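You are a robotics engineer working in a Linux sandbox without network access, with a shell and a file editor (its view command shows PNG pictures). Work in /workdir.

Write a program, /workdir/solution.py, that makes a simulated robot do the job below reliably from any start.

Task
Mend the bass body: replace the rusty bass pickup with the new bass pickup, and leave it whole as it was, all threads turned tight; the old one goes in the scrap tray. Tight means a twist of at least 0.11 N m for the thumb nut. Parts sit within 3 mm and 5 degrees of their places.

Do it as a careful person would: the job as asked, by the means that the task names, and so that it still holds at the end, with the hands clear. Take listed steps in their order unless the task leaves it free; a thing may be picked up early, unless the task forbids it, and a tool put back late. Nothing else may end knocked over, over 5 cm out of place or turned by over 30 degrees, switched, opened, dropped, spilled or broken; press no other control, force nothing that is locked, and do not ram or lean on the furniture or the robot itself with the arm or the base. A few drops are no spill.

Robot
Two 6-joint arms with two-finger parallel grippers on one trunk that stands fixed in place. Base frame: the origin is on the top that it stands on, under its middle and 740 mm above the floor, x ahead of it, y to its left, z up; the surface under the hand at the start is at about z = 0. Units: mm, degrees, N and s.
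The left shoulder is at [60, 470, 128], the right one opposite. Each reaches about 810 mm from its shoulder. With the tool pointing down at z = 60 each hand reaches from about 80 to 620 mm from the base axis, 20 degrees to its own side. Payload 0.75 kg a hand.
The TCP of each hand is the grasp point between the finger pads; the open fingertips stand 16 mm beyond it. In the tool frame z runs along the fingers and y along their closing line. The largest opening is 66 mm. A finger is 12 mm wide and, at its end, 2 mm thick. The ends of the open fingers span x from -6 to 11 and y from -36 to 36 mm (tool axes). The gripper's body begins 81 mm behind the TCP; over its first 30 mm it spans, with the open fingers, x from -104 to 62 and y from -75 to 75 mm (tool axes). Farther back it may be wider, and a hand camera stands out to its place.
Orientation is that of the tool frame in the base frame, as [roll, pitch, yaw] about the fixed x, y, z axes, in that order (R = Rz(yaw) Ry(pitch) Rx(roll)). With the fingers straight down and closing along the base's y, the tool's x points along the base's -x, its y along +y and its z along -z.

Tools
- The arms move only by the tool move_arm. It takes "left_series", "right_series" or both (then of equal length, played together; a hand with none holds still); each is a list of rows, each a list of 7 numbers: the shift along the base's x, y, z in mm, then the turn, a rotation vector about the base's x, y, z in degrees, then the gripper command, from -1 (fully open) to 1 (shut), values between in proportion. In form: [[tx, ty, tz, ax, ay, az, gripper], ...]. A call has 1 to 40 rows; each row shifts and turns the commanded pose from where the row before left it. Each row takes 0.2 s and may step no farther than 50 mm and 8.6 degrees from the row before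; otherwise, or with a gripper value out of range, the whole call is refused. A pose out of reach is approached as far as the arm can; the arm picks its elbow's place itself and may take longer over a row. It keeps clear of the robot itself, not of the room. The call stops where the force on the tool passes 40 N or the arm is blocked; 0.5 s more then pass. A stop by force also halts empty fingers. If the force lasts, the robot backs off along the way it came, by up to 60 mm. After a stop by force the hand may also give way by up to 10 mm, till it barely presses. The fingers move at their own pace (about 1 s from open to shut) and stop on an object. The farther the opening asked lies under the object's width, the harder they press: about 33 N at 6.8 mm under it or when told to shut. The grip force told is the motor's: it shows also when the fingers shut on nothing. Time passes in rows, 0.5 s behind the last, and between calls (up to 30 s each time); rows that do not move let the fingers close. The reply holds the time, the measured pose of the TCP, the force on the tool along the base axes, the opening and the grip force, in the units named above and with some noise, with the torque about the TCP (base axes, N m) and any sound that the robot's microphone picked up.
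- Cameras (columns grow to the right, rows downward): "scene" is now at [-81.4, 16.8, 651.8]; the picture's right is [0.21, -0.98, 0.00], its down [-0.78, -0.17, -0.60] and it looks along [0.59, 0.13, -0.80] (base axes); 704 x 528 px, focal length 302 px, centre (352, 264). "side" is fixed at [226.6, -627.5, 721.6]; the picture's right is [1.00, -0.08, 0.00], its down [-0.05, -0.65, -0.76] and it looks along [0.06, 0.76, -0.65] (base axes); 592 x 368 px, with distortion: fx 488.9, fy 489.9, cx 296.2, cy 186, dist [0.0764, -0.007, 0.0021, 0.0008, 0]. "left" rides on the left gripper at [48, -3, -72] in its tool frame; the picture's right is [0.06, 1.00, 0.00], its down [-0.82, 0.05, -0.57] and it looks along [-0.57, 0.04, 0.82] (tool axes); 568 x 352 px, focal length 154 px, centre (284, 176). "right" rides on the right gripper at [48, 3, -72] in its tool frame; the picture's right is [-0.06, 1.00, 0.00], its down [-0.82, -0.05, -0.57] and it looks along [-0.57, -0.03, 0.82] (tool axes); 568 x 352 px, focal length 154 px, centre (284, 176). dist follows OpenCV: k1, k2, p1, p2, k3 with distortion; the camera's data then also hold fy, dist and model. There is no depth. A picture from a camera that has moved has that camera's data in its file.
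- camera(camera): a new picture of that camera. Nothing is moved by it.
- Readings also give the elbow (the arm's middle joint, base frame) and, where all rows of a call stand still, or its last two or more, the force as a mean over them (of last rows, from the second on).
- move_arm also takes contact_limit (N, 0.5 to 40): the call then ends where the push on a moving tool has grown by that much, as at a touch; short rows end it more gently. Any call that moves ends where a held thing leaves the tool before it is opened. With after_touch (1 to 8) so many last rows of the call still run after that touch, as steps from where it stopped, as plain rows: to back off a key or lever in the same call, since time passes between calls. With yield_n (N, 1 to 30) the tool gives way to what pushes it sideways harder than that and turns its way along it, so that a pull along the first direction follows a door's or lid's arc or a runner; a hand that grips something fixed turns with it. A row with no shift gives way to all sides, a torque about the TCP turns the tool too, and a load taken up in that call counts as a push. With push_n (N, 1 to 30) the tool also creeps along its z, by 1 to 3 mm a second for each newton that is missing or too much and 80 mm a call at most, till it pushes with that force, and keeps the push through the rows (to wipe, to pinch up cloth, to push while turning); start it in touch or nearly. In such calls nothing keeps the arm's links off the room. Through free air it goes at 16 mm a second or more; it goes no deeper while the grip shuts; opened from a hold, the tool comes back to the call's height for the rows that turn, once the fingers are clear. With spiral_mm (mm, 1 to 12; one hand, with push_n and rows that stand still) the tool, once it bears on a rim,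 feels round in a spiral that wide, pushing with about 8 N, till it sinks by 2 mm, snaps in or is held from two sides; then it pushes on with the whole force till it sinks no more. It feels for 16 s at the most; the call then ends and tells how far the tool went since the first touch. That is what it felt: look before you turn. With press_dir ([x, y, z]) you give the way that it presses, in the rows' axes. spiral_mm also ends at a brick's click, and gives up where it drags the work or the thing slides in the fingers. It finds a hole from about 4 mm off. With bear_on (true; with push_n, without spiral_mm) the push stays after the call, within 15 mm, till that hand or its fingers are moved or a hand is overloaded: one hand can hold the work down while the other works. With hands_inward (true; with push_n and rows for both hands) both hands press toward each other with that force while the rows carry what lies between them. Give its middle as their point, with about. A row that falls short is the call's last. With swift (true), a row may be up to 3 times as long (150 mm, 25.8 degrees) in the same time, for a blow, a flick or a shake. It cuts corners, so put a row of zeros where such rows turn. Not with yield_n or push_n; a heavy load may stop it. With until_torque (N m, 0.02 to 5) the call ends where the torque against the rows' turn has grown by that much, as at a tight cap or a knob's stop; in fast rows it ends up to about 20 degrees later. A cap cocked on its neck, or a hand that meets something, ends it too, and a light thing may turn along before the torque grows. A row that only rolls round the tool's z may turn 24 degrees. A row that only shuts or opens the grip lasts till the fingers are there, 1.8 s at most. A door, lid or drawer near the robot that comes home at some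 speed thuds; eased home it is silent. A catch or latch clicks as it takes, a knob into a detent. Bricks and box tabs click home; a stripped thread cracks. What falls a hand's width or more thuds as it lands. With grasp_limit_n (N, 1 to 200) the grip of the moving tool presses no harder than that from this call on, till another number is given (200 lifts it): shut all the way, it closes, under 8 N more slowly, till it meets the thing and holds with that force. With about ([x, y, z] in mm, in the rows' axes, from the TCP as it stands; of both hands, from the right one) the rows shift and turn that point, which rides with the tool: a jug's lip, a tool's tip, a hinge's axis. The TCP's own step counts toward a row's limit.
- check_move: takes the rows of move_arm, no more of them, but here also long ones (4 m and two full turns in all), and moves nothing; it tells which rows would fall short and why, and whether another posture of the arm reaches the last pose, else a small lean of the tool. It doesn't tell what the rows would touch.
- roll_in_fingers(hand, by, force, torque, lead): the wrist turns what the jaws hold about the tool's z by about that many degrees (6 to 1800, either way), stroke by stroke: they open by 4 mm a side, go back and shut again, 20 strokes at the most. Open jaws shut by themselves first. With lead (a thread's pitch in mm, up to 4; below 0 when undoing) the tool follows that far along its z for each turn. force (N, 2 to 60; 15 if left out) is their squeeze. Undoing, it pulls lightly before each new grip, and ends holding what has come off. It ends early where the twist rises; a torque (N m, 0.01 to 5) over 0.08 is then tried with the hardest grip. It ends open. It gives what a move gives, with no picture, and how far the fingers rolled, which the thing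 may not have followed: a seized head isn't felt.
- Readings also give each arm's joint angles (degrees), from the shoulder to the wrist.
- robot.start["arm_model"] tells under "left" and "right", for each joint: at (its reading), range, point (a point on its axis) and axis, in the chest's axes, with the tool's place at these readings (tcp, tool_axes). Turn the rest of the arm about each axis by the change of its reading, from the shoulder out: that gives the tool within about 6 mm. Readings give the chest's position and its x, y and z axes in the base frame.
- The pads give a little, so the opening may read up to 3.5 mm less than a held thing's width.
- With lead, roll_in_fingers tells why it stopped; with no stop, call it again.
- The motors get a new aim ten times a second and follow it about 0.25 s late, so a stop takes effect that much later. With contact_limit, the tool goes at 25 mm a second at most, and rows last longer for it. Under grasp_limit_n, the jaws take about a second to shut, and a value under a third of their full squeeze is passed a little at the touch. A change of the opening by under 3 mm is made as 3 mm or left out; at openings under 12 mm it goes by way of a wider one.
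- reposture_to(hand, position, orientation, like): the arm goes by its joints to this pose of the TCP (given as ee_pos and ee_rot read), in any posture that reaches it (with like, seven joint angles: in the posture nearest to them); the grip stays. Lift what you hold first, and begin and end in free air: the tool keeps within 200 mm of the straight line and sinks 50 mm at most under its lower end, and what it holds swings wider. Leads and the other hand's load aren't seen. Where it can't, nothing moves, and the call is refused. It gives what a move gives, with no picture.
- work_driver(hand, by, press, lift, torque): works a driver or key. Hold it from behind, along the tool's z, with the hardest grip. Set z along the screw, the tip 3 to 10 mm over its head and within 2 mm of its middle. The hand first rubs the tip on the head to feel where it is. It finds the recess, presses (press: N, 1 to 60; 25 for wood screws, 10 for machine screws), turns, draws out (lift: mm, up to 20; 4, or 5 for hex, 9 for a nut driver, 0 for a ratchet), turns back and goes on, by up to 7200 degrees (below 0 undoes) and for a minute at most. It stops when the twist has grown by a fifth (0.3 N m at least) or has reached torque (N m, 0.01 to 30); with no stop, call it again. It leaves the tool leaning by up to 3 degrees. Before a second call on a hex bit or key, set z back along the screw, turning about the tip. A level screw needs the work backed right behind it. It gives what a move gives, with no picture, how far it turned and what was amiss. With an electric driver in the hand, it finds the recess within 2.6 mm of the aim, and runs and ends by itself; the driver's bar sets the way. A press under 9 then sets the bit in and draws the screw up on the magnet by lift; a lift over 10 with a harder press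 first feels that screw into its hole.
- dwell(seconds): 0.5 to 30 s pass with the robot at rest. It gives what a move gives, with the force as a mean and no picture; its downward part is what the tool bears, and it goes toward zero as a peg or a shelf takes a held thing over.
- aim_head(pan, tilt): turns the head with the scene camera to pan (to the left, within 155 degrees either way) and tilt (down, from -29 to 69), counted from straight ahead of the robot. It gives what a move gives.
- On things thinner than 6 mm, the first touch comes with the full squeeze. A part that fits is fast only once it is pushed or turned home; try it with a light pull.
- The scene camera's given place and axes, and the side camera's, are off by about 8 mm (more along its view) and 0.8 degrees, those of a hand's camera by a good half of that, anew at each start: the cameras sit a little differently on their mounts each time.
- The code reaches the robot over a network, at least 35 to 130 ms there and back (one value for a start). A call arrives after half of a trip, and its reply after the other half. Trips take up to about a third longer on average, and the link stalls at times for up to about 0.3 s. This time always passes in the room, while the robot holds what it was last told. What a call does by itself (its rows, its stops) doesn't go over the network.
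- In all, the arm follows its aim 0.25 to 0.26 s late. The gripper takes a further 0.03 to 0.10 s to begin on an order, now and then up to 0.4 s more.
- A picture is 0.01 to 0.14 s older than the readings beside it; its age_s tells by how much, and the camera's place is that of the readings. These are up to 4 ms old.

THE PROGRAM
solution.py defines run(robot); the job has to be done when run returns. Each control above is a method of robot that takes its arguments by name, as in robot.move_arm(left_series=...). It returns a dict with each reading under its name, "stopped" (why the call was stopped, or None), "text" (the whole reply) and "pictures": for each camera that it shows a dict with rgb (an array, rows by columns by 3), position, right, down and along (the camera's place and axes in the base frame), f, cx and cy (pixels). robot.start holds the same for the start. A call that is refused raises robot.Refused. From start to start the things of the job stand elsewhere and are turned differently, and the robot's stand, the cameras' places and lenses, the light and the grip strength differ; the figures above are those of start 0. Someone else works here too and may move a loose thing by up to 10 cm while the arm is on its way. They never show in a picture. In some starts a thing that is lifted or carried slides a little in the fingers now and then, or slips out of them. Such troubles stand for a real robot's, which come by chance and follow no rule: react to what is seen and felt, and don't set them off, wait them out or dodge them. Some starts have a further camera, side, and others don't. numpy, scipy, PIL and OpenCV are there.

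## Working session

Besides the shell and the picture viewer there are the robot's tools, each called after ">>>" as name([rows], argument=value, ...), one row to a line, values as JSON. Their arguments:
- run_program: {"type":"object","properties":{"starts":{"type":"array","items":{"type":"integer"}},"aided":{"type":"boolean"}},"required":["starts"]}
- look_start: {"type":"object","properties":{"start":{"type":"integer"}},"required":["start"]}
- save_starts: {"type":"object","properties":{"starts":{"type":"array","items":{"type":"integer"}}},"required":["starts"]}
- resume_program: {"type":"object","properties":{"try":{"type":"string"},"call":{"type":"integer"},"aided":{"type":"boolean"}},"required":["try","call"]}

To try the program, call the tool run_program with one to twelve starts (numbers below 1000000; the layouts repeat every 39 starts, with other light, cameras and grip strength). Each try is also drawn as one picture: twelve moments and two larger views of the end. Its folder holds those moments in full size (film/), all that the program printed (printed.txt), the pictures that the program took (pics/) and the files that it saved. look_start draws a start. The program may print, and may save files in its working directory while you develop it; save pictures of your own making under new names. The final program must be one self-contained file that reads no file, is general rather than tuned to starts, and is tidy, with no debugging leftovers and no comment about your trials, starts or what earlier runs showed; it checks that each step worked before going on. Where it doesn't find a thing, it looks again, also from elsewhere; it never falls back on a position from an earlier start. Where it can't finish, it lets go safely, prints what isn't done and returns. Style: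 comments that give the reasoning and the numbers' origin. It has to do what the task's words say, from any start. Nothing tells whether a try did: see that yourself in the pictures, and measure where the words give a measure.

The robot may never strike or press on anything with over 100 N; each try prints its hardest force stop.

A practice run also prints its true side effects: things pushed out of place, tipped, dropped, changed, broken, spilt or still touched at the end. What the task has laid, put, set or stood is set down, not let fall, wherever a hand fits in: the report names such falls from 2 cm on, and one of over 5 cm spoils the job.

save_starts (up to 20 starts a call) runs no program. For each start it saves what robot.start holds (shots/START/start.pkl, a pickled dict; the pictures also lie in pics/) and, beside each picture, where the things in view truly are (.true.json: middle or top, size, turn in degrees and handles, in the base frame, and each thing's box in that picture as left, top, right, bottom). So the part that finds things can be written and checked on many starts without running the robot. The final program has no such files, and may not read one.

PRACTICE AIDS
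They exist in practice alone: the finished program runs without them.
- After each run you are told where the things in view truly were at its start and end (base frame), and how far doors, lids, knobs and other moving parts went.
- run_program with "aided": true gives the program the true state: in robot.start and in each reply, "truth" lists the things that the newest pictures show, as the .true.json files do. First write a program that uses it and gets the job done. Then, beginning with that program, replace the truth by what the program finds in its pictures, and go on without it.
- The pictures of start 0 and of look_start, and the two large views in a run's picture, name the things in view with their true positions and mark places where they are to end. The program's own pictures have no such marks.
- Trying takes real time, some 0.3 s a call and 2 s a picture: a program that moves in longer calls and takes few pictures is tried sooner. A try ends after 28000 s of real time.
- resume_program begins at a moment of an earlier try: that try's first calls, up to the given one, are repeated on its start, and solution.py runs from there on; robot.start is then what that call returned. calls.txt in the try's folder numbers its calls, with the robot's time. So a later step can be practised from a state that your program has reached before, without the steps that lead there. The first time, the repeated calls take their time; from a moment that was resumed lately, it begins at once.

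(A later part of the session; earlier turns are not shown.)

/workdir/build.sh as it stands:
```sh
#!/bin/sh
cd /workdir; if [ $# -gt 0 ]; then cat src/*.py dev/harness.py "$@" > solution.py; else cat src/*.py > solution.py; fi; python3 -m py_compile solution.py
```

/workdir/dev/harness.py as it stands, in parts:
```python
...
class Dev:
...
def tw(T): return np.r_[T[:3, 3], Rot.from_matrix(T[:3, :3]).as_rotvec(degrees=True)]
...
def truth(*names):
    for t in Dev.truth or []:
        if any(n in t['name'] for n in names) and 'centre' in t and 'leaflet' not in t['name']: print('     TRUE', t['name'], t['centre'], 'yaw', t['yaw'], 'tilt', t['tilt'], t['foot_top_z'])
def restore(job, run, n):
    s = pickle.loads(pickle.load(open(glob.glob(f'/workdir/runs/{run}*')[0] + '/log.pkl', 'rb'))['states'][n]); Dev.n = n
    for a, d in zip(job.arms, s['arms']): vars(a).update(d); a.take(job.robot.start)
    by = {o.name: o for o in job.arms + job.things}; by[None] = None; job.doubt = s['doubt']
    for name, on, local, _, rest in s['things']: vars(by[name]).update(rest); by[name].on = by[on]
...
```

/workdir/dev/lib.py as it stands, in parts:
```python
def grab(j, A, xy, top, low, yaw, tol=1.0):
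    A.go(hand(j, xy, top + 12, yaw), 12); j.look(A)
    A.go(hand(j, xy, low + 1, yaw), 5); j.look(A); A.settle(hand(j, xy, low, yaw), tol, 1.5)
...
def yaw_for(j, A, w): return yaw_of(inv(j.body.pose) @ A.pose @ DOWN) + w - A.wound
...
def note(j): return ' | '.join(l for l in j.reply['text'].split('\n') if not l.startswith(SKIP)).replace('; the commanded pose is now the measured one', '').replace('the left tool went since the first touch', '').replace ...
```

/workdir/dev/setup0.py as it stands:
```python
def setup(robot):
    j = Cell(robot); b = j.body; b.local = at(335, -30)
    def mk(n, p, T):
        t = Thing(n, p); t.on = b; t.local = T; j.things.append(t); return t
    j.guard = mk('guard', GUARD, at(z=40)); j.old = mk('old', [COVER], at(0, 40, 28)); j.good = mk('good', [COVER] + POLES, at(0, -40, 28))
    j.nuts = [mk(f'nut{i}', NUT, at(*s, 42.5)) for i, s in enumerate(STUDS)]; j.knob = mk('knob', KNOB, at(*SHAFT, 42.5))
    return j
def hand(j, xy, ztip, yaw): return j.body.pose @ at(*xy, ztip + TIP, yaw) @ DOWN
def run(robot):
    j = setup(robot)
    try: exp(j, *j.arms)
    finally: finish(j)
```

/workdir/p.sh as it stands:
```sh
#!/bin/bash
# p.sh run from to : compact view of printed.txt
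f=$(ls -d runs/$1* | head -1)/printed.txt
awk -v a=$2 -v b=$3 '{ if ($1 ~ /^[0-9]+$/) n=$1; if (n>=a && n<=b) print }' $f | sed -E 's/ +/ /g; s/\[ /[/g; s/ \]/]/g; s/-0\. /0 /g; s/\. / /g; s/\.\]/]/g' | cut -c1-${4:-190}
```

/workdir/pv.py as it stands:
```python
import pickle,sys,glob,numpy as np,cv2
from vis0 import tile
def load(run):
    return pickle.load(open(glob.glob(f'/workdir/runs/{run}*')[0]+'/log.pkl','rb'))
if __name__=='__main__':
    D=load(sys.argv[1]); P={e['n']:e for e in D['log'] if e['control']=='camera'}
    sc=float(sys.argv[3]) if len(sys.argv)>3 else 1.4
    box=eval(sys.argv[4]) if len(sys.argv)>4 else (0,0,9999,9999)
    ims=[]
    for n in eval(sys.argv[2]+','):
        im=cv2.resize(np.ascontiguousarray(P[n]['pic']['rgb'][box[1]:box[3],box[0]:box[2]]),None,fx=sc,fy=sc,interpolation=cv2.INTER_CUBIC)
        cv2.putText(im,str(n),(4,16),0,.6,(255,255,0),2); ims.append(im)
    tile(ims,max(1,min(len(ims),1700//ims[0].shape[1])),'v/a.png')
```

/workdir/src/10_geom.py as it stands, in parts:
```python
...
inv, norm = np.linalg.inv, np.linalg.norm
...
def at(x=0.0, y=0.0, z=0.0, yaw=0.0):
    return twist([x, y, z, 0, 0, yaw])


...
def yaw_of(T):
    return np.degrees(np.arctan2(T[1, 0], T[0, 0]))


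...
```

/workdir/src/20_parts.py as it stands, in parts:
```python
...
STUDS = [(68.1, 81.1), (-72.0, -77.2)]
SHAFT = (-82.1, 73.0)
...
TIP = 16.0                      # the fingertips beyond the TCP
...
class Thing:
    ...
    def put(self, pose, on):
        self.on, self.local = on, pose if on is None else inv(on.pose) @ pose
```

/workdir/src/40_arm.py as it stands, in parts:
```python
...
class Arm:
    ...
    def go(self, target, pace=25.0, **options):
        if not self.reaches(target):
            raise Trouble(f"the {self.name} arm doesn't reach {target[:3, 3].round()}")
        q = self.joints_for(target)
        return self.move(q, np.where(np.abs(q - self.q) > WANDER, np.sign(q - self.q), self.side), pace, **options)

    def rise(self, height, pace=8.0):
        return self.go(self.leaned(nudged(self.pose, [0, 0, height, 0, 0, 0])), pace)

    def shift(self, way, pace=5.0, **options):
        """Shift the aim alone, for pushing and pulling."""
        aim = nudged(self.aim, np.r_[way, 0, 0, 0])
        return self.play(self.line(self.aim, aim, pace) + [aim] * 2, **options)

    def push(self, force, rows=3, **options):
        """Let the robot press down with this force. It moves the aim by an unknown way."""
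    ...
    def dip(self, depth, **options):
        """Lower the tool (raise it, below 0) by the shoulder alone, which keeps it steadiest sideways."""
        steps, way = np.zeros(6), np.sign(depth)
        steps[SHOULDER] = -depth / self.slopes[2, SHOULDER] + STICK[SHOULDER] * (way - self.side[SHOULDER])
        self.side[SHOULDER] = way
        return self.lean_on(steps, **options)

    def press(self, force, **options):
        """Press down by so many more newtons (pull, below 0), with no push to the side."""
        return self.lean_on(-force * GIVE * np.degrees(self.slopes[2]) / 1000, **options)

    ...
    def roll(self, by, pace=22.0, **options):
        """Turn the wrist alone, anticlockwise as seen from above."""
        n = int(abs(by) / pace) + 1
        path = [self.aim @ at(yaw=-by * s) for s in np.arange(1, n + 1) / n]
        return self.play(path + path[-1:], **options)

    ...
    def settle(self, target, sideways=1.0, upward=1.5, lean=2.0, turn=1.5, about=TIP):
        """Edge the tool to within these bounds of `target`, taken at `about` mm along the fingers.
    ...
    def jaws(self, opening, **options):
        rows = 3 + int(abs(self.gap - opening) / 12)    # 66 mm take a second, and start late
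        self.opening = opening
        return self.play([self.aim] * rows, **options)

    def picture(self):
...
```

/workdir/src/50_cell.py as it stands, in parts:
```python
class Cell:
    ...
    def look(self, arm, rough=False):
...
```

View /workdir/start0/pics/000_scene.png

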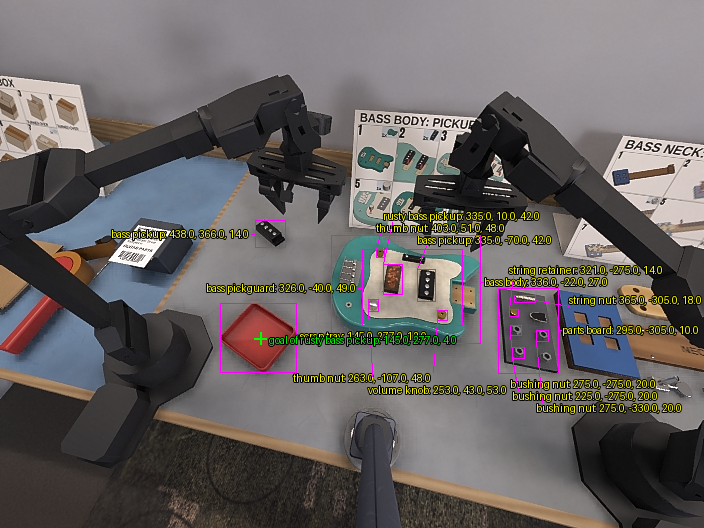

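```bash
cd /workdir && python3 - <<'E'
from pv import *
D=load('013')
for e in D['log']:
    if e['n']==134:
        for t in e['truth']: print(t)
for e in D['log']:
    if e['n']==133: print(e['r']['text'])
E
python3 pv.py 013 134,137,23,28 1.4; ./p.sh 013 126 146 170
```

```text
{'name': 'bass pickguard', 'centre': [325.0, -39.0, 49.0], 'size': [224.0, 197.0, 18.0], 'yaw': -90.0, 'tilt': 0, 'foot_top_z': [40.0, 58.0]}
{'name': 'bass pickup', 'centre': [335.0, -69.0, 42.0], 'size': [34.0, 92.0, 27.0], 'yaw': -90.0, 'tilt': 0, 'foot_top_z': [28.0, 55.0]}
{'name': 'bass pickup', 'centre': [438.0, 366.0, 14.0], 'size': [34.0, 92.0, 27.0], 'yaw': -31.0, 'tilt': 0, 'foot_top_z': [0.0, 27.0]}
{'name': 'thumb nut', 'centre': [403.0, 48.0, 69.0], 'size': [19.0, 19.0, 11.0], 'yaw': -46.0, 'tilt': 1, 'foot_top_z': [64.0, 75.0]}
{'name': 'thumb nut', 'centre': [263.0, -107.0, 48.0], 'size': [19.0, 19.0, 11.0], 'yaw': -90.0, 'tilt': 0, 'foot_top_z': [43.0, 54.0]}
{'name': 'volume knob', 'centre': [274.0, 109.0, 50.0], 'size': [21.0, 21.0, 20.0], 'yaw': -89.0, 'tilt': 0, 'foot_top_z': [40.0, 60.0]}
{'name': 'rusty bass pickup', 'centre': [335.0, 11.0, 42.0], 'size': [34.0, 92.0, 27.0], 'yaw': -90.0, 'tilt': 0, 'foot_top_z': [28.0, 55.0]}
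{'name': 'scrap tray', 'top': [145.0, 277.0, 4.0], 'size': [104.0, 124.0], 'yaw': 159.0}
{'name': 'bass body', 'centre': [335.0, -22.0, 27.0], 'size': [352.0, 264.0, 54.0], 'yaw': -90.0, 'tilt': 0, 'foot_top_z': [0.0, 55.0]}
{'name': 'bushing nut', 'centre': [275.0, -275.0, 20.0], 'size': [22.0, 22.0, 16.0], 'yaw': -90.0, 'tilt': 0, 'foot_top_z': [12.0, 28.0]}
{'name': 'bushing nut', 'centre': [225.0, -275.0, 20.0], 'size': [22.0, 22.0, 16.0], 'yaw': -90.0, 'tilt': 0, 'foot_top_z': [12.0, 28.0]}
{'name': 'bushing nut', 'centre': [275.0, -330.0, 20.0], 'size': [22.0, 22.0, 16.0], 'yaw': -90.0, 'tilt': 0, 'foot_top_z': [12.0, 28.0]}
{'name': 'bushing nut', 'centre': [225.0, -330.0, 20.0], 'size': [22.0, 22.0, 16.0], 'yaw': -90.0, 'tilt': 0, 'foot_top_z': [12.0, 28.0]}
{'name': 'string retainer', 'centre': [321.0, -275.0, 14.0], 'size': [16.0, 16.0, 19.0], 'yaw': -180.0, 'tilt': 0, 'foot_top_z': [4.0, 23.0]}
{'name': 'truss rod cover', 'centre': [321.0, -328.0, 17.0], 'size': [34.0, 22.0, 8.0], 'yaw': -90.0, 'tilt': 0, 'foot_top_z': [13.0, 22.0]}
{'name': 'parts board', 'centre': [295.0, -305.0, 10.0], 'size': [104.0, 184.0, 19.0], 'yaw': -90.0, 'tilt': 0, 'foot_top_z': [0.0, 19.0]}
t: 213.4
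left_ee_pos: [400.1, 50.1, 86.0]
left_ee_rot: [176.2, -2.2, -66.1]
left_ft_force: [-0.7, 0.5, -2.0]
left_mean force: [-0.94, 0.88, -1.69]
left_wrist_torque: [-0.06, -0.06, 0.0]
left_finger_gap: 16.8
left_gripper_force: 33.0
left_joint angles: [49.4, 40.1, 0.0, 56.5, 4.3, 82.5, 162.6]
left_elbow: [214.9, 289.1, 318.8]
right_ee_pos: [251.1, -278.7, 206.9]
right_ee_rot: [178.5, 1.4, -178.6]
right_ft_force: [-0.3, 0.7, 0.2]
right_mean force: [0.19, 0.21, -0.28]
right_wrist_torque: [-0.05, 0.03, 0.0]
right_finger_gap: 0.0
right_gripper_force: 23.5
right_joint angles: [44.9, -18.0, 0.0, 112.8, 0.2, 83.1, 43.4]
right_elbow: [35.0, -495.2, 432.0]
left joints allow a turn about the tool's z of: [330.0, -10.0]
chest position: [0.0, 0.0, 127.9]
chest axes: [[1.0, 0.0, 0.0], [0.0, 1.0, 0.0], [0.0, 0.0, 1.0]]
head pan, tilt: [12.1, 53.0]
126 L go [69.4 82.6 52.9] [-0.1 -0.1 145.5] F[0 -1 2] M0.03 g31.7 
127 look [-0.1 -0.2 -0.1] 346/399
128 L settle [68.1 81.1 50.7] [-0.3 0.1 145.4] F[2 -2 1] M-0.04 g31.7 
129 L jaws [68.1 81.4 50.6] [-0.3 0 145.5] F[1 0 0] M-0.01 g17.3 
130 L press [68.1 81.4 50.8] [-0.2 0 145.7] F[-2 3 -7] M-0.01 g17.3 
131 L roll [67.7 81.8 51.6] [-0.3 0.1 109.3] F[-1 3 -2] M0.0 g16.8 
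132 L press [69 78.6 55.8] [-0.7 0.6 109.4] F[3 -3 1] M-0.06 g16.8 
rose 5.168041977064689
133 L go [68.1 78 67.8] [-0.5 0.4 109.5] F[-1 0 -2] M0.0 g16.8 
134 look [0.2 0.2 -0] 193/204
 TRUE thumb nut [403.0, 48.0, 69.0] yaw -46.0 tilt 1 [64.0, 75.0]
 TRUE thumb nut [263.0, -107.0, 48.0] yaw -90.0 tilt 0 [43.0, 54.0]
 TRUE bass body [335.0, -22.0, 27.0] yaw -90.0 tilt 0 [0.0, 55.0]
135 L roll [67.9 77.9 67.2] [-0.4 0.7 -52.9] F[1 0 -2] M0.03 g16.8 
136 L go [72.8 133.7 58] [-0.5 0.5 -53] F[5 -4 -0] M-0.01 g16.8 
137 look [0 -0.2 0.2] 110/117
138 L go [72.2 134.4 46.6] [-0.3 0.2 -53.2] F[-2 2 -0] M0.02 g16.8 
139 look [-0.1 0.2 -0.1] 101/105
140 L dip [72.5 135 44.7] [-0.3 0.3 -53.1] F[-2 0 1] M-0.02 g16.8 
141 look [0.1 0.2 0.2] 100/105
bottom 42.62769877843343
142 L jaws [72.6 135.5 44.4] [-0.4 0.1 -53.1] F[0 1 1] M-0.01 g31.7 
143 L go [72.8 135.9 92.3] [-0.3 0.1 -52.9] F[0 -1 -2] M0.05 g31.7 
144 look [-0.1 -0.5 -0] 249/276
 TRUE thumb nut [406.0, 106.0, 46.0] yaw 151.0 tilt 0 [40.0, 51.0]
 TRUE thumb nut [263.0, -107.0, 48.0] yaw -90.0 tilt 0 [43.0, 54.0]
 TRUE volume knob [274.0, 109.0, 50.0] yaw -89.0 tilt 0 [40.0, 60.0]
145 L go [-82.6 308.2 192.4] [-1 0.7 0.1] F[2 -3 1] M-0.02 g31.7 
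146 R go [-74.9 -79.5 94.1] [0.6 0.6 0.8] F[-1 -2 -0] M0.02 g31.9 
```

View /workdir/v/a.png

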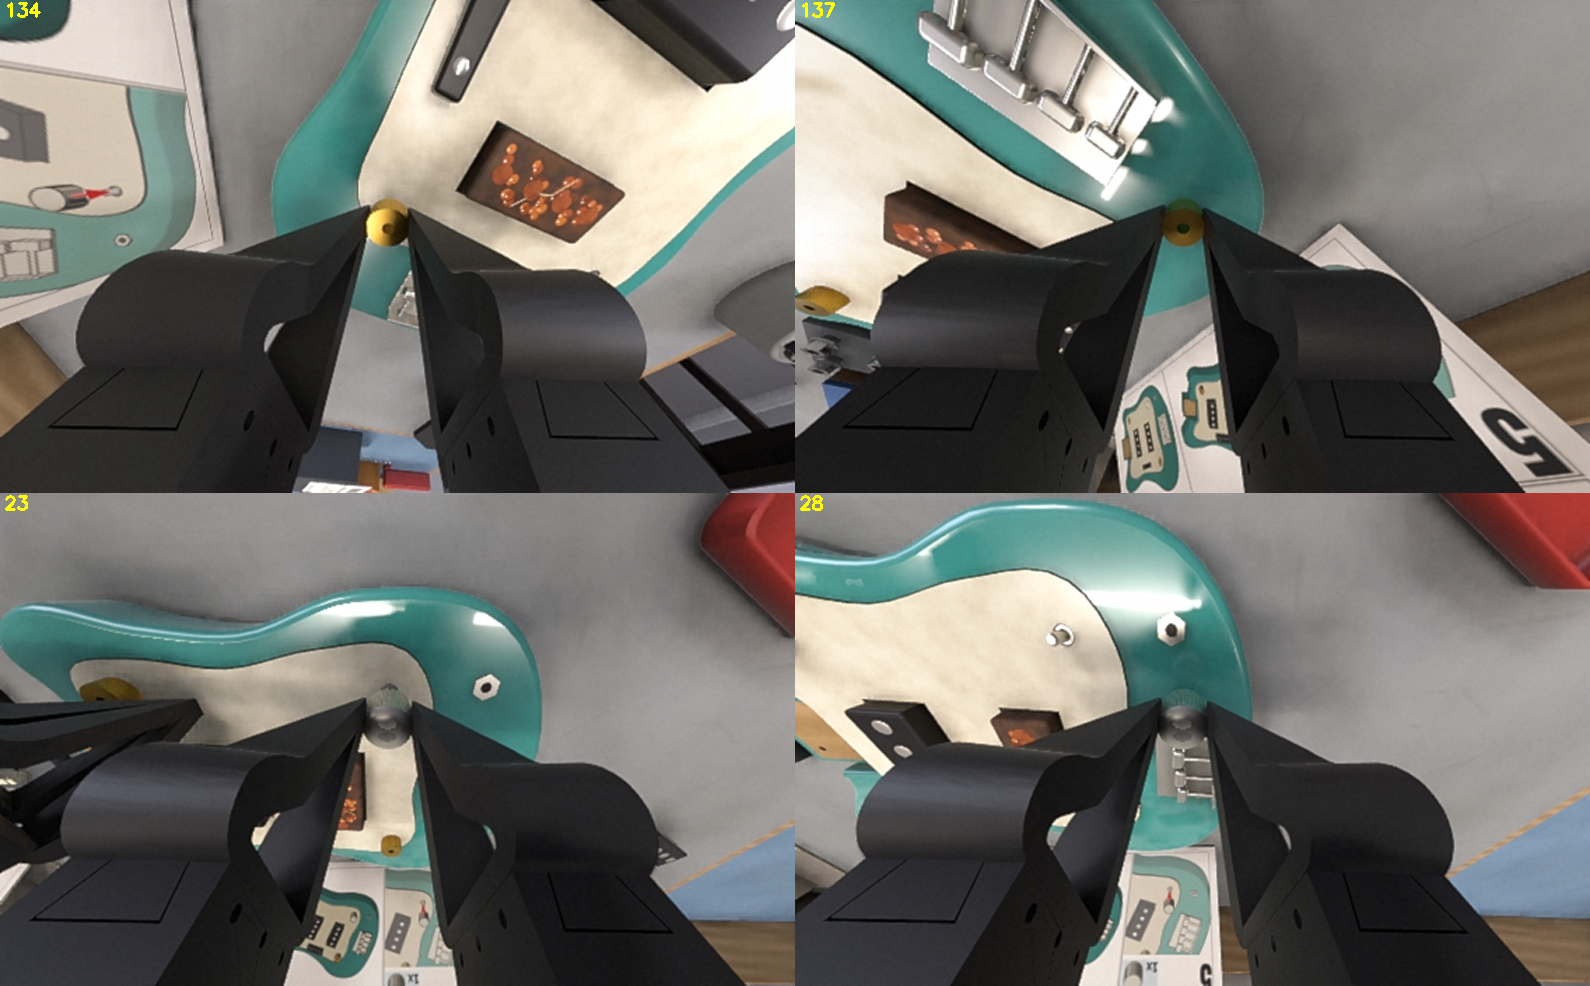

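```bash
cd /workdir && cat > dev/e12.py <<'E'
def exp(j, L, R):
    restore(j, '013', 134); Dev.quiet = True
    t = j.nuts[0]; j.look(L); print('in hand', tw(t.local))
    t.local = t.local.copy(); t.local[2, 3] = TIP + 3.8
    T = lambda x, y, z: j.body.pose @ at(STUDS[0][0] + x, STUDS[0][1] + y, z, yaw_of(inv(j.body.pose) @ t.pose)) @ inv(t.local)
    where = lambda: (inv(j.body.pose) @ t.pose)[:3, 3] - [*STUDS[0], 0]
    def say(w): print('   ', w, where(), L.force.round(), L.torque, note(j))
    for x, y in ((0, 0), (1, 0), (0, 1.5), (-2, 0), (0, -2), (3, 0)):
        L.go(T(x, y, 52), 5); j.look(L); L.settle(T(x, y, 50.5), .8, 1.2); print((x, y)); say('hover')
        L.dip(4); say('dip'); L.press(5); say('press'); L.roll(-324); say('rolled'); j.picture('left'); truth('thumb')
        L.press(-11); say('pull'); L.press(-3); say('pull')
        L.roll(324); say('back'); L.press(-3); say('pull')
        if where()[2] < 50: L.press(-3); say('pull')
        if where()[2] < 50: print('STUCK'); break
        L.rise(5)
E
./build.sh dev/setup0.py dev/lib.py dev/e12.py
```

```text
(no output)
```

>>> resume_program(try="013_start0", call=134, aided=true)

```text
start 0: the program ran to its end; ended at 235 s after 13 calls; force stops 0; side effects: bass nut is still touched; picture: runs/018_start0/film.png
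truly, at the start (base frame, mm): bass pickguard middle [326.0, -40.0, 49.0], turned -90.0 degrees; bass pickup middle [335.0, -70.0, 42.0], turned -90.0 degrees; bass pickup middle [438.0, 366.0, 14.0], turned -31.0 degrees; thumb nut middle [403.0, 51.0, 48.0], turned -90.0 degrees; thumb nut middle [263.0, -107.0, 48.0], turned -90.0 degrees; volume knob middle [253.0, 43.0, 53.0], turned -90.0 degrees; rusty bass pickup middle [335.0, 10.0, 42.0], turned -90.0 degrees; scrap tray top [145.0, 277.0, 4.0], turned 159.0 degrees; bass body middle [336.0, -22.0, 27.0], turned -90.0 degrees; scrap tray middle [145.0, 277.0, 12.0], turned 159.0 degrees; bushing nut middle [275.0, -275.0, 20.0], turned -90.0 degrees; bushing nut middle [225.0, -275.0, 20.0], turned -90.0 degrees; string retainer middle [321.0, -275.0, 14.0], turned -180.0 degrees; parts board middle [295.0, -305.0, 10.0], turned -90.0 degrees; string nut middle [365.0, -305.0, 18.0], turned 0.0 degrees; bushing nut middle [275.0, -330.0, 20.0], turned -90.0 degrees
truly, at the end (base frame, mm): bass pickguard middle [325.0, -39.0, 49.0], turned -90.0 degrees; bass pickup middle [335.0, -69.0, 42.0], turned -90.0 degrees; bass pickup middle [438.0, 366.0, 14.0], turned -31.0 degrees; thumb nut middle [402.0, 52.0, 53.0], turned -48.0 degrees; thumb nut middle [263.0, -107.0, 48.0], turned -90.0 degrees; volume knob middle [273.0, 109.0, 50.0], turned -89.0 degrees; rusty bass pickup middle [334.0, 11.0, 42.0], turned -90.0 degrees; scrap tray top [145.0, 277.0, 4.0], turned 159.0 degrees; bass body middle [335.0, -22.0, 27.0], turned -90.0 degrees; bushing nut middle [275.0, -275.0, 20.0], turned -90.0 degrees; bushing nut middle [225.0, -275.0, 20.0], turned -90.0 degrees; bushing nut middle [275.0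, -330.0, 20.0], turned -90.0 degrees; bushing nut middle [225.0, -330.0, 20.0], turned -90.0 degrees; string retainer middle [321.0, -275.0, 14.0], turned -180.0 degrees; truss rod cover middle [321.0, -328.0, 17.0], turned -90.0 degrees; parts board middle [295.0, -305.0, 10.0], turned -90.0 degrees
135   look [ 0.1 -0.   0.2] 193/204
in hand [   1.2   -0.5   18.2    4.7 -179.6   -0.4]
137   look [-0.3 -0.2 -0.1] 166/180
(0, 0)
    hover [ 0.8  0.  51.6] [ 1. -2.  1.] -0.02 
    dip [ 0.5  0.2 47.6] [-2.  1.  4.] 0.0 
    press [ 0.5  0.2 47.5] [-3.  3.  6.] 0.01 
    rolled [ 0.6  0.3 46.7] [ 1. -3.  8.] 0.01 
     TRUE thumb nut [402.0, 52.0, 52.0] yaw -11.0 tilt 0 [47.0, 58.0]
     TRUE thumb nut [263.0, -107.0, 48.0] yaw -90.0 tilt 0 [43.0, 54.0]
    pull [ 0.6  0.4 46.8] [-4.  5. -2.] 0.03 
    pull [ 0.6  0.3 46.8] [-5.  6. -2.] -0.01 
    back [ 0.4  0.1 47.2] [-2.  2.  3.] -0.02 
    pull [ 0.5  0.1 47.2] [-1.  1.  2.] -0.02 
    pull [ 0.4  0.1 47.3] [-6.  8. -8.] -0.01 
STUCK
```

```bash
cd /workdir && cat runs/018_start0/printed.txt | tail -20; ls runs | tail -3; cat dev/e12.py | head -5
```

```text
135   look [ 0.1 -0.   0.2] 193/204
in hand [   1.2   -0.5   18.2    4.7 -179.6   -0.4]
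137   look [-0.3 -0.2 -0.1] 166/180
(0, 0)
    hover [ 0.8  0.  51.6] [ 1. -2.  1.] -0.02 
    dip [ 0.5  0.2 47.6] [-2.  1.  4.] 0.0 
    press [ 0.5  0.2 47.5] [-3.  3.  6.] 0.01 
    rolled [ 0.6  0.3 46.7] [ 1. -3.  8.] 0.01 
     TRUE thumb nut [402.0, 52.0, 52.0] yaw -11.0 tilt 0 [47.0, 58.0]
     TRUE thumb nut [263.0, -107.0, 48.0] yaw -90.0 tilt 0 [43.0, 54.0]
    pull [ 0.6  0.4 46.8] [-4.  5. -2.] 0.03 
    pull [ 0.6  0.3 46.8] [-5.  6. -2.] -0.01 
    back [ 0.4  0.1 47.2] [-2.  2.  3.] -0.02 
    pull [ 0.5  0.1 47.2] [-1.  1.  2.] -0.02 
    pull [ 0.4  0.1 47.3] [-6.  8. -8.] -0.01 
STUCK
016_start0
017_start0
018_start0
def exp(j, L, R):
    restore(j, '013', 134); Dev.quiet = True
    t = j.nuts[0]; j.look(L); print('in hand', tw(t.local))
    t.local = t.local.copy(); t.local[2, 3] = TIP + 3.8
    T = lambda x, y, z: j.body.pose @ at(STUDS[0][0] + x, STUDS[0][1] + y, z, yaw_of(inv(j.body.pose) @ t.pose)) @ inv(t.local)
```

```bash
cd /workdir && tail -3 runs/018_start0/calls.txt; cat > dev/e13.py <<'E'
def exp(j, L, R):
    restore(j, '018', 147); Dev.quiet = True
    t = j.nuts[0]
    where = lambda: (inv(j.body.pose) @ t.pose)[:3, 3] - [*STUDS[0], 0]
    def say(w): print('   ', Dev.n, w, where(), f'{L.wound:.1f}', L.force.round(), L.torque, L.gap, note(j))
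    def ty():
        j.picture('left'); print('      TRUE', [(x['yaw'], x['foot_top_z']) for x in Dev.truth if x['name'] == 'thumb nut' and x['centre'][0] > 350], [(x['centre'], x['yaw']) for x in Dev.truth if x['name'] == 'bass body'])
    L.press(18); yaw = yaw_for(j, L, 162)
    for k in range(9):
        stopped = L.roll(-324, 12, until_torque=0.1); say(f'rolled {stopped}'); ty()
        if stopped: break
        t.put(t.pose, j.body); L.jaws(32); L.rise(14); L.roll(162 - L.wound)
        grab(j, L, STUDS[0], 56, t.local[2, 3] + 4.5, yaw); L.jaws(0); t.put(t.pose, L); L.press(2); say('held')
    t.put(t.pose, j.body); L.jaws(32); L.rise(14); L.roll(162 - L.wound)
    grab(j, L, STUDS[0], 56, 47, yaw); L.jaws(0); t.put(t.pose, L); say('held'); ty()
    for k in range(24):
        L.roll(-4); say('creep'); ty()
E
./build.sh dev/setup0.py dev/lib.py dev/e13.py
```

```text
145 231.9 s move_arm
146 233.7 s move_arm
147 235.4 s move_arm
```

>>> resume_program(try="018_start0", call=147, aided=true)

```text
start 0: the program ran to its end; ended at 416 s after 137 calls; force stops 0; side effects: none; picture: runs/019_start0/film.png
truly, at the start (base frame, mm): bass pickguard middle [326.0, -40.0, 49.0], turned -90.0 degrees; bass pickup middle [335.0, -70.0, 42.0], turned -90.0 degrees; bass pickup middle [438.0, 366.0, 14.0], turned -31.0 degrees; thumb nut middle [403.0, 51.0, 48.0], turned -90.0 degrees; thumb nut middle [263.0, -107.0, 48.0], turned -90.0 degrees; volume knob middle [253.0, 43.0, 53.0], turned -90.0 degrees; rusty bass pickup middle [335.0, 10.0, 42.0], turned -90.0 degrees; scrap tray top [145.0, 277.0, 4.0], turned 159.0 degrees; bass body middle [336.0, -22.0, 27.0], turned -90.0 degrees; scrap tray middle [145.0, 277.0, 12.0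], turned 159.0 degrees; bushing nut middle [275.0, -275.0, 20.0], turned -90.0 degrees; bushing nut middle [225.0, -275.0, 20.0], turned -90.0 degrees; string retainer middle [321.0, -275.0, 14.0], turned -180.0 degrees; parts board middle [295.0, -305.0, 10.0], turned -90.0 degrees; string nut middle [365.0, -305.0, 18.0], turned 0.0 degrees; bushing nut middle [275.0, -330.0, 20.0], turned -90.0 degrees
truly, at the end (base frame, mm): bass pickguard middle [325.0, -38.0, 49.0], turned -89.0 degrees; bass pickup middle [335.0, -68.0, 42.0], turned -89.0 degrees; bass pickup middle [438.0, 366.0, 14.0], turned -31.0 degrees; thumb nut middle [401.0, 54.0, 48.0], turned -84.0 degrees; thumb nut middle [264.0, -106.0, 48.0], turned -89.0 degrees; volume knob middle [272.0, 109.0, 50.0], turned -89.0 degrees; rusty bass pickup middle [334.0, 12.0, 42.0], turned -89.0 degrees; scrap tray top [145.0, 277.0, 4.0], turned 159.0 degrees; bass body middle [335.0, -20.0, 27.0], turned -89.0 degrees; bushing nut middle [275.0, -275.0, 20.0], turned -90.0 degrees; bushing nut middle [225.0, -275.0, 20.0], turned -90.0 degrees; bushing nut middle [275.0, -330.0, 20.0], turned -90.0 degrees; bushing nut middle [225.0, -330.0, 20.0], turned -90.0 degrees; string retainer middle [321.0, -275.0, 14.0], turned -180.0 degrees; truss rod cover middle [321.0, -328.0, 17.0], turned -90.0 degrees; parts board middle [295.0, -305.0, 10.0], turned -90.0 degrees
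]
    247 creep [-0.3  0.  41.8] 141.1 [-2.  2. -3.] 0.23 16.6 
      TRUE [(-68.0, [43.0, 54.0])] [([333.0, -19.0, 27.0], -89.0)]
    249 creep [-0.3  0.  41.8] 137.0 [ 0.  1. -0.] 0.23 16.6 
      TRUE [(-72.0, [43.0, 54.0])] [([333.0, -19.0, 27.0], -89.0)]
    251 creep [-0.4 -0.  41.8] 133.7 [-1.  1.  0.] 0.32 16.6 
      TRUE [(-75.0, [43.0, 54.0])] [([333.0, -19.0, 27.0], -89.0)]
    253 creep [-0.4 -0.  41.8] 129.7 [-1.  0. -1.] 0.32 16.8 
      TRUE [(-78.0, [43.0, 54.0])] [([333.0, -19.0, 27.0], -89.0)]
    255 creep [-0.5 -0.2 41.9] 125.9 [-4.  2. -4.] 0.37 16.8 
      TRUE [(-81.0, [43.0, 54.0])] [([333.0, -19.0, 27.0], -89.0)]
    257 creep [-0.9 -0.3 41.7] 122.3 [ 0. -2.  1.] 0.4 16.8 
      TRUE [(-83.0, [43.0, 54.0])] [([333.0, -19.0, 27.0], -89.0)]
    259 creep [-1.2 -0.7 41.7] 118.0 [0. 0. 1.] 0.38 17.3 
      TRUE [(-83.0, [43.0, 54.0])] [([333.0, -19.0, 27.0], -89.0)]
    261 creep [-1.5 -1.4 41.6] 113.6 [ 2. -3.  1.] 0.3 17.5 
      TRUE [(-83.0, [43.0, 54.0])] [([333.0, -19.0, 27.0], -89.0)]
    263 creep [-2.  -1.7 41.6] 109.5 [-2.  0.  0.] 0.29 17.5 
      TRUE [(-83.0, [43.0, 54.0])] [([333.0, -19.0, 27.0], -89.0)]
    265 creep [-2.9 -1.9 41.6] 104.3 [-2.  1.  1.] 0.11 17.5 
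      TRUE [(-83.0, [43.0, 54.0])] [([333.0, -19.0, 27.0], -89.0)]
    267 creep [-3.6 -2.4 41.7] 99.8 [-2.  0.  0.] 0.03 17.0 
      TRUE [(-83.0, [43.0, 54.0])] [([333.0, -19.0, 27.0], -89.0)]
    269 creep [-4.2 -2.3 41.6] 96.3 [-4.  1.  1.] 0.07 16.8 
      TRUE [(-83.0, [43.0, 54.0])] [([333.0, -19.0, 27.0], -89.0)]
    271 creep [-4.7 -2.4 41.6] 92.7 [ 0. -3.  4.] 0.08 16.3 
      TRUE [(-83.0, [43.0, 54.0])] [([333.0, -19.0, 27.0], -89.0)]
    273 creep [-5.  -2.5 41.6] 89.0 [-5.  2.  0.] 0.16 16.3 
      TRUE [(-83.0, [43.0, 54.0])] [([333.0, -19.0, 27.0], -89.0)]
    275 creep [-6.2 -2.5 41.6] 85.4 [-4.  3.  0.] 0.19 16.3 
      TRUE [(-83.0, [43.0, 54.0])] [([333.0, -19.0, 27.0], -89.0)]
    277 creep [-7.  -2.4 41.6] 80.1 [-3.  1.  1.] 0.01 15.8 
      TRUE [(-83.0, [43.0, 54.0])] [([333.0, -19.0, 27.0], -89.0)]
    279 creep [-11.7  -2.6  42.2] 76.3 [-3.  3. -1.] 0.0 0.0 stopped in row 2 (left hand): the held thing left the tool
      TRUE [(-84.0, [42.0, 53.0])] [([335.0, -20.0, 27.0], -89.0)]
    281 creep [-12.1  -3.5  42.2] 72.4 [-0.  0. -0.] -0.04 0.0 
      TRUE [(-84.0, [42.0, 53.0])] [([335.0, -20.0, 27.0], -89.0)]
    283 creep [-11.9  -3.6  42.1] 68.4 [0. 0. 0.] 0.01 0.0 
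      TRUE [(-84.0, [42.0, 53.0])] [([335.0, -20.0, 27.0], -89.0)]
```

```bash
cd /workdir && head -60 runs/019_start0/printed.txt | grep -v look | cut -c1-200
```

```text
    149 rolled None [ 0.6  0.3 46.2] -161.9 [-0.  0.  7.] 0.03 16.6 
      TRUE [(-12.0, [47.0, 58.0])] [([335.0, -22.0, 27.0], -90.0)]
    162 held [ 0.6  0.3 46.1] 162.1 [ 2. -2.  2.] -0.03 16.8 
    163 rolled None [ 0.3  0.6 45.3] -161.8 [-1.  1.  0.] 0.04 16.6 
      TRUE [(32.0, [46.0, 57.0])] [([335.0, -22.0, 27.0], -90.0)]
    174 held [ 0.2  0.6 45.3] 162.1 [ 2. -4.  0.] -0.05 16.8 
    175 rolled None [-1.2  2.1 44.6] -161.0 [-1. -0.  0.] 0.03 16.6 
      TRUE [(76.0, [45.0, 56.0])] [([334.0, -21.0, 27.0], -89.0)]
    185 held [-1.2  2.1 44.5] 162.8 [ 1. -0.  7.] -0.03 17.3 
    186 rolled None [-1.4  0.4 43.5] -160.8 [ 0. -1.  4.] 0.0 16.6 
      TRUE [(121.0, [45.0, 56.0])] [([334.0, -21.0, 27.0], -89.0)]
    198 held [-1.4  0.4 43.5] 162.6 [-1.  1. -0.] -0.03 17.3 
    199 rolled None [-1.5 -0.  42.8] -160.9 [ 0. -1.  0.] 0.05 16.6 
      TRUE [(167.0, [44.0, 55.0])] [([334.0, -20.0, 27.0], -89.0)]
    211 held [-1.5 -0.1 42.8] 163.1 [ 2. -2.  2.] 0.01 17.3 
    212 rolled None [-1.2 -0.7 42.2] -161.0 [ 5. -4.  4.] -0.01 16.6 
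      TRUE [(-149.0, [43.0, 54.0])] [([333.0, -20.0, 27.0], -89.0)]
    224 held [-1.2 -0.7 42.2] 163.1 [ 1. -0.  2.] 0.01 17.5 
    225 rolled stopped in row 27 (left hand): the torque grew by the amount asked; the commanded pose is now the measured one [ 0.  -1.1 41.6] -122.2 [-1.  2.  0.] -0.13 16.6 stopped in row 27 (left h
      TRUE [(-63.0, [43.0, 54.0])] [([333.0, -19.0, 27.0], -89.0)]
    235 held [ 0.  -1.1 41.6] 163.1 [-1.  2. -1.] 0.0 17.8 
      TRUE [(-63.0, [43.0, 54.0])] [([333.0, -19.0, 27.0], -89.0)]
    237 creep [-0.2 -0.8 41.5] 160.0 [-2.  2. -0.] 0.09 17.5 
      TRUE [(-63.0, [43.0, 54.0])] [([333.0, -19.0, 27.0], -89.0)]
    239 creep [-0.2 -0.4 41.8] 155.4 [-2.  2. -1.] 0.05 17.3 
      TRUE [(-63.0, [43.0, 54.0])] [([333.0, -19.0, 27.0], -89.0)]
    241 creep [-0.3 -0.3 41.8] 151.3 [ 2. -2. -0.] 0.01 16.8 
      TRUE [(-63.0, [43.0, 54.0])] [([333.0, -19.0, 27.0], -89.0)]
    243 creep [-0.3  0.2 41.8] 148.1 [-3.  3. -0.] 0.16 16.8 
      TRUE [(-63.0, [43.0, 54.0])] [([333.0, -19.0, 27.0], -89.0)]
    245 creep [-0.4 -0.  41.8] 144.9 [ 0. -0.  0.] 0.14 16.6 
      TRUE [(-65.0, [43.0, 54.0])] [([333.0, -19.0, 27.0], -89.0)]
    247 creep [-0.3  0.  41.8] 141.1 [-2.  2. -3.] 0.23 16.6 
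      TRUE [(-68.0, [43.0, 54.0])] [([333.0, -19.0, 27.0], -89.0)]
    249 creep [-0.3  0.  41.8] 137.0 [ 0.  1. -0.] 0.23 16.6 
      TRUE [(-72.0, [43.0, 54.0])] [([333.0, -19.0, 27.0], -89.0)]
    251 creep [-0.4 -0.  41.8] 133.7 [-1.  1.  0.] 0.32 16.6 
      TRUE [(-75.0, [43.0, 54.0])] [([333.0, -19.0, 27.0], -89.0)]
    253 creep [-0.4 -0.  41.8] 129.7 [-1.  0. -1.] 0.32 16.8 
      TRUE [(-78.0, [43.0, 54.0])] [([333.0, -19.0, 27.0], -89.0)]
    255 creep [-0.5 -0.2 41.9] 125.9 [-4.  2. -4.] 0.37 16.8 
      TRUE [(-81.0, [43.0, 54.0])] [([333.0, -19.0, 27.0], -89.0)]
    257 creep [-0.9 -0.3 41.7] 122.3 [ 0. -2.  1.] 0.4 16.8 
      TRUE [(-83.0, [43.0, 54.0])] [([333.0, -19.0, 27.0], -89.0)]
    259 creep [-1.2 -0.7 41.7] 118.0 [0. 0. 1.] 0.38 17.3 
      TRUE [(-83.0, [43.0, 54.0])] [([333.0, -19.0, 27.0], -89.0)]
```

```bash
cd /workdir; cat > dev/e12.py <<'E'
def exp(j, L, R):
    restore(j, '013', 134); Dev.quiet = True
    t = j.nuts[0]; j.look(L); L.roll(90 - L.wound)
    t.local = t.local.copy(); t.local[2, 3] = TIP + 3.8
    T = lambda x, y, z: j.body.pose @ at(STUDS[0][0] + x, STUDS[0][1] + y, z, yaw_of(inv(j.body.pose) @ t.pose)) @ inv(t.local)
    where = lambda: (inv(j.body.pose) @ t.pose)[:3, 3] - [*STUDS[0], 0]
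    def say(w): print('   ', w, where(), L.force.round(), L.torque, L.gap, note(j))
    for x, y in ((1, 0), (0, 1.5), (-2, 0), (0, -2), (3, 0), (0, 3)):
        L.go(T(x, y, 52), 5); j.look(L); L.settle(T(x, y, 50.5), .8, 1.2); print((x, y)); say('hover')
        L.dip(4); say('dip'); L.press(5); say('press'); L.roll(-250); say('rolled')
        L.press(-11); L.press(-4); say('pull')
        L.roll(322); say('back'); L.press(-3); say('pull')
        if where()[2] < 50: L.press(-3); say('pull')
        if where()[2] < 50: print('STUCK'); break
        L.rise(5); L.roll(90 - L.wound)
E
./build.sh dev/setup0.py dev/lib.py dev/e12.py
```

```text
(no output)
```

>>> resume_program(try="013_start0", call=134, aided=true)

```text
start 0: the program ran to its end; ended at 344 s after 80 calls; force stops 0; side effects: bass nut is still touched; picture: runs/020_start0/film.png
truly, at the start (base frame, mm): bass pickguard middle [326.0, -40.0, 49.0], turned -90.0 degrees; bass pickup middle [335.0, -70.0, 42.0], turned -90.0 degrees; bass pickup middle [438.0, 366.0, 14.0], turned -31.0 degrees; thumb nut middle [403.0, 51.0, 48.0], turned -90.0 degrees; thumb nut middle [263.0, -107.0, 48.0], turned -90.0 degrees; volume knob middle [253.0, 43.0, 53.0], turned -90.0 degrees; rusty bass pickup middle [335.0, 10.0, 42.0], turned -90.0 degrees; scrap tray top [145.0, 277.0, 4.0], turned 159.0 degrees; bass body middle [336.0, -22.0, 27.0], turned -90.0 degrees; scrap tray middle [145.0, 277.0, 12.0], turned 159.0 degrees; bushing nut middle [275.0, -275.0, 20.0], turned -90.0 degrees; bushing nut middle [225.0, -275.0, 20.0], turned -90.0 degrees; string retainer middle [321.0, -275.0, 14.0], turned -180.0 degrees; parts board middle [295.0, -305.0, 10.0], turned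 -90.0 degrees; string nut middle [365.0, -305.0, 18.0], turned 0.0 degrees; bushing nut middle [275.0, -330.0, 20.0], turned -90.0 degrees
truly, at the end (base frame, mm): bass pickguard middle [325.0, -41.0, 49.0], turned -90.0 degrees; bass pickup middle [335.0, -71.0, 42.0], turned -90.0 degrees; bass pickup middle [438.0, 366.0, 14.0], turned -31.0 degrees; thumb nut middle [403.0, 50.0, 53.0], turned -49.0 degrees; thumb nut middle [262.0, -108.0, 48.0], turned -90.0 degrees; volume knob middle [274.0, 108.0, 50.0], turned -90.0 degrees; rusty bass pickup middle [335.0, 9.0, 42.0], turned -90.0 degrees; scrap tray top [145.0, 277.0, 4.0], turned 159.0 degrees; bass body middle [335.0, -23.0, 27.0], turned -90.0 degrees; bushing nut middle [275.0, -275.0, 20.0], turned -90.0 degrees; bushing nut middle [225.0, -275.0, 20.0], turned -90.0 degrees; bushing nut middle [275.0, -330.0, 20.0], turned -90.0 degrees; bushing nut middle [225.0, -330.0, 20.0], turned -90.0 degrees; string retainer middle [321.0, -275.0, 14.0], turned -180.0 degrees; truss rod cover middle [321.0, -328.0, 17.0], turned -90.0 degrees; parts board middle [295.0, -305.0, 10.0], turned -90.0 degrees
135   look [-0.1 -0.2  0.1] 192/203
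138   look [-0.4 -0.1  0.2] 205/221
(1, 0)
    hover [ 0.6 -0.2 50.1] [-1.  0. -2.] 0.02 16.8 
    dip [ 0.6 -0.4 50. ] [-4.  4.  3.] -0.01 16.8 
    press [-0.1 -0.4 47.7] [-4.  4.  6.] 0.0 16.8 
    rolled [ 0.5  0.1 47.2] [-4.  3.  6.] 0.01 16.6 
    pull [ 0.5  0.2 47.3] [-7.  6. -5.] 0.04 16.6 
    back [ 1.2 -0.9 47.7] [-3.  3.  1.] 0.0 16.6 
    pull [ 1.4 -0.8 49.2] [-7.  7. -3.] 0.01 16.6 
    pull [ 5.1 -3.  52.2] [ 1. -0. -1.] -0.02 16.6 
154   look [-0.5  0.3 -0.1] 198/212
(0, 1.5)
    hover [-0.1  1.9 50.2] [ 3. -2. -0.] -0.01 16.6 
    dip [-0.5  2.2 50.2] [-1.  2.  5.] 0.04 16.6 
    press [-0.4  2.1 50.1] [ 1.  0. 10.] 0.02 16.6 
    rolled [ 4.9  4.5 50.3] [-1.  2.  6.] 0.03 16.6 
    pull [ 0.6  1.1 51.4] [-2.  3. -2.] 0.02 16.6 
    back [ 1.5 -1.1 51.8] [-1.  0. -0.] 0.02 16.6 
    pull [ 1.6 -0.8 52.6] [-0. -0. -1.] 0.03 16.6 
166   look [ 0.1 -0.2 -0. ] 199/221
(-2, 0)
    hover [-1.9 -0.6 50.5] [ 2. -2. -1.] -0.02 16.6 
    dip [-2.1 -0.7 50.6] [ 1. -1.  1.] -0.01 16.6 
    press [-2.6 -0.5 50.1] [ 0. -0.  7.] 0.01 16.6 
    rolled [ 3.7  2.8 50.1] [ 4. -4. 10.] 0.01 16.6 
    pull [-0.1 -1.3 53.4] [-2.  3. -1.] -0.02 16.6 
    back [-0.2 -3.4 51.4] [ 4. -5.  2.] -0.01 16.6 
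    pull [ 0.  -3.4 53.9] [-3.  3. -2.] 0.04 16.6 
180   look [-0.2 -0.1  0.2] 205/224
(0, -2)
    hover [ 0.7 -1.9 51.2] [ 1. -3. -1.] 0.0 16.6 
    dip [ 0.7 -2.1 51.2] [-0.  1.  6.] -0.01 16.6 
    press [ 0.7 -2.1 51.1] [ 2. -2. 10.] -0.04 16.6 
    rolled [ 0.5 -0.2 48.1] [-4.  3.  6.] 0.04 16.6 
    pull [ 0.4 -0.1 48.2] [-5.  7. -7.] 0.01 16.6 
    back [ 0.9 -1.  48.9] [-3.  2. -1.] -0.01 16.6 
    pull [ 3.  -3.5 53.2] [ 1. -0. -0.] -0.03 16.6 
194   look [0.  0.3 0.1] 212/227
(3, 0)
    hover [ 3.1  0.3 53.1] [ 3.  2. 14.] -0.05 16.6 
    dip [ 3.5 -0.5 52.9] [-3.  8. 18.] -0.04 16.6 
    press [ 3.7 -0.9 52.6] [-1.  3. 21.] 0.03 16.6 
    rolled [ 2.1 -2.8 47. ] [ 1. -1. 15.] 0.0 16.6 
    pull [ 2.  -2.7 47.1] [-1.  3.  7.] 0.03 16.6 
    back [ 1.3 -4.1 47. ] [-0.  1.  7.] -0.07 16.6 
    pull [ 1.1 -4.2 47. ] [-3.  6.  2.] 0.0 16.6 
    pull [ 1.1 -4.3 47. ] [-1.  3.  5.] -0.02 16.6 
STUCK
```

```bash
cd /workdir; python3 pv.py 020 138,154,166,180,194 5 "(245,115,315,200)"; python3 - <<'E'
from pv import *
D=load('020')
for e in D['log']:
    if e['control']=='camera':
        print(e['n'],[(t['centre'],t['tilt'],t['foot_top_z']) for t in e['truth'] if t['name']=='thumb nut' and t['centre'][0]>350])
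E
```

```text
135 [([403.0, 48.0, 69.0], 1, [64.0, 75.0])]
138 [([403.0, 52.0, 58.0], 0, [52.0, 63.0])]
154 [([404.0, 54.0, 56.0], 0, [50.0, 61.0])]
166 [([402.0, 51.0, 56.0], 0, [51.0, 62.0])]
180 [([402.0, 50.0, 56.0], 0, [50.0, 61.0])]
194 [([404.0, 49.0, 56.0], 2, [50.0, 62.0])]
```

View /workdir/v/a.png

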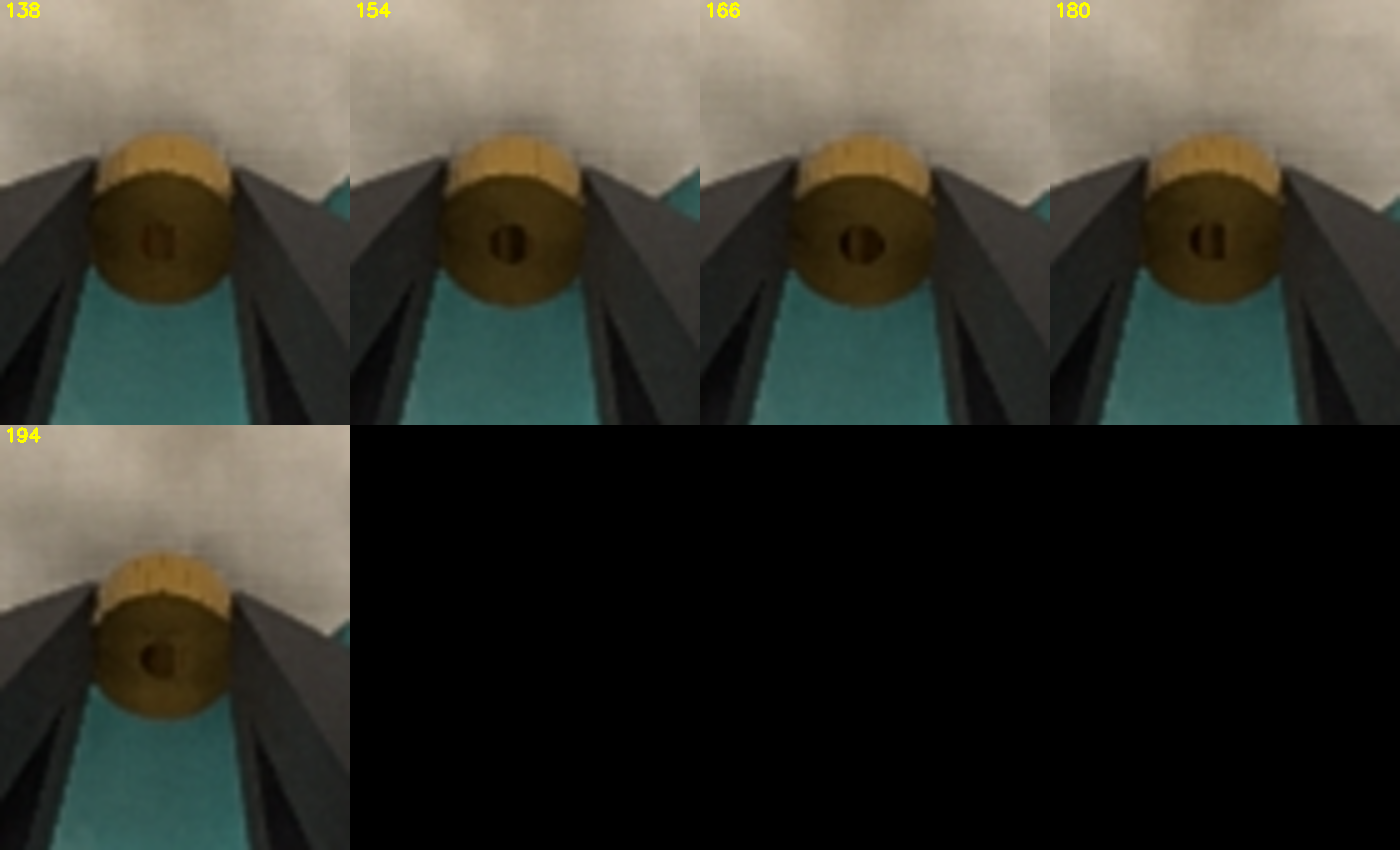

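```bash
cd /workdir && cat > dev/e14.py <<'E'
def exp(j, L, R):
    restore(j, '013', 23); Dev.quiet = True
    t = j.knob; j.look(L); print(tw(t.local), tw(inv(j.body.pose) @ t.pose)); truth('knob')
    T = lambda x, y, z: j.body.pose @ at(SHAFT[0] + x, SHAFT[1] + y, z) @ inv(t.local)
    where = lambda: (inv(j.body.pose) @ t.pose)[:3, 3] - [*SHAFT, 0]
    def say(w): print('   ', Dev.n, w, where(), L.force.round(), L.gap, f"{j.reply['t']:.0f}s", note(j))
    def ty():
        j.picture('left'); print('      TRUE', [(x['centre'], x['yaw'], x['tilt'], x['foot_top_z']) for x in Dev.truth if x['name'] == 'volume knob'])
    for x, y in ((0, 0), (1.5, 0), (0, 2.5)):
        L.go(T(x, y, 61), 5); j.look(L); L.settle(T(x, y, 59), .8, 1.2); print((x, y)); say('hover'); ty()
        L.dip(6); say('dip'); L.press(4); say('press'); ty()
        if where()[2] > 54: L.push(6, spiral_mm=3); say('spiral'); ty()
        for f in (10, 16, 24, 32):
            L.push(f, rows=10) if f < 31 else L.press(8); say(f'push {f}')
            if 'click' in j.reply['text']: break
        ty()
        L.go(L.pose, 4)
        for i in range(9):
            L.shift([0, 0, 4])
            if 'pop' in j.reply['text'] or where()[2] > 52: break
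        say(f'pulled {i}')
E
./build.sh dev/setup0.py dev/lib.py dev/e14.py
```

```text
(no output)
```

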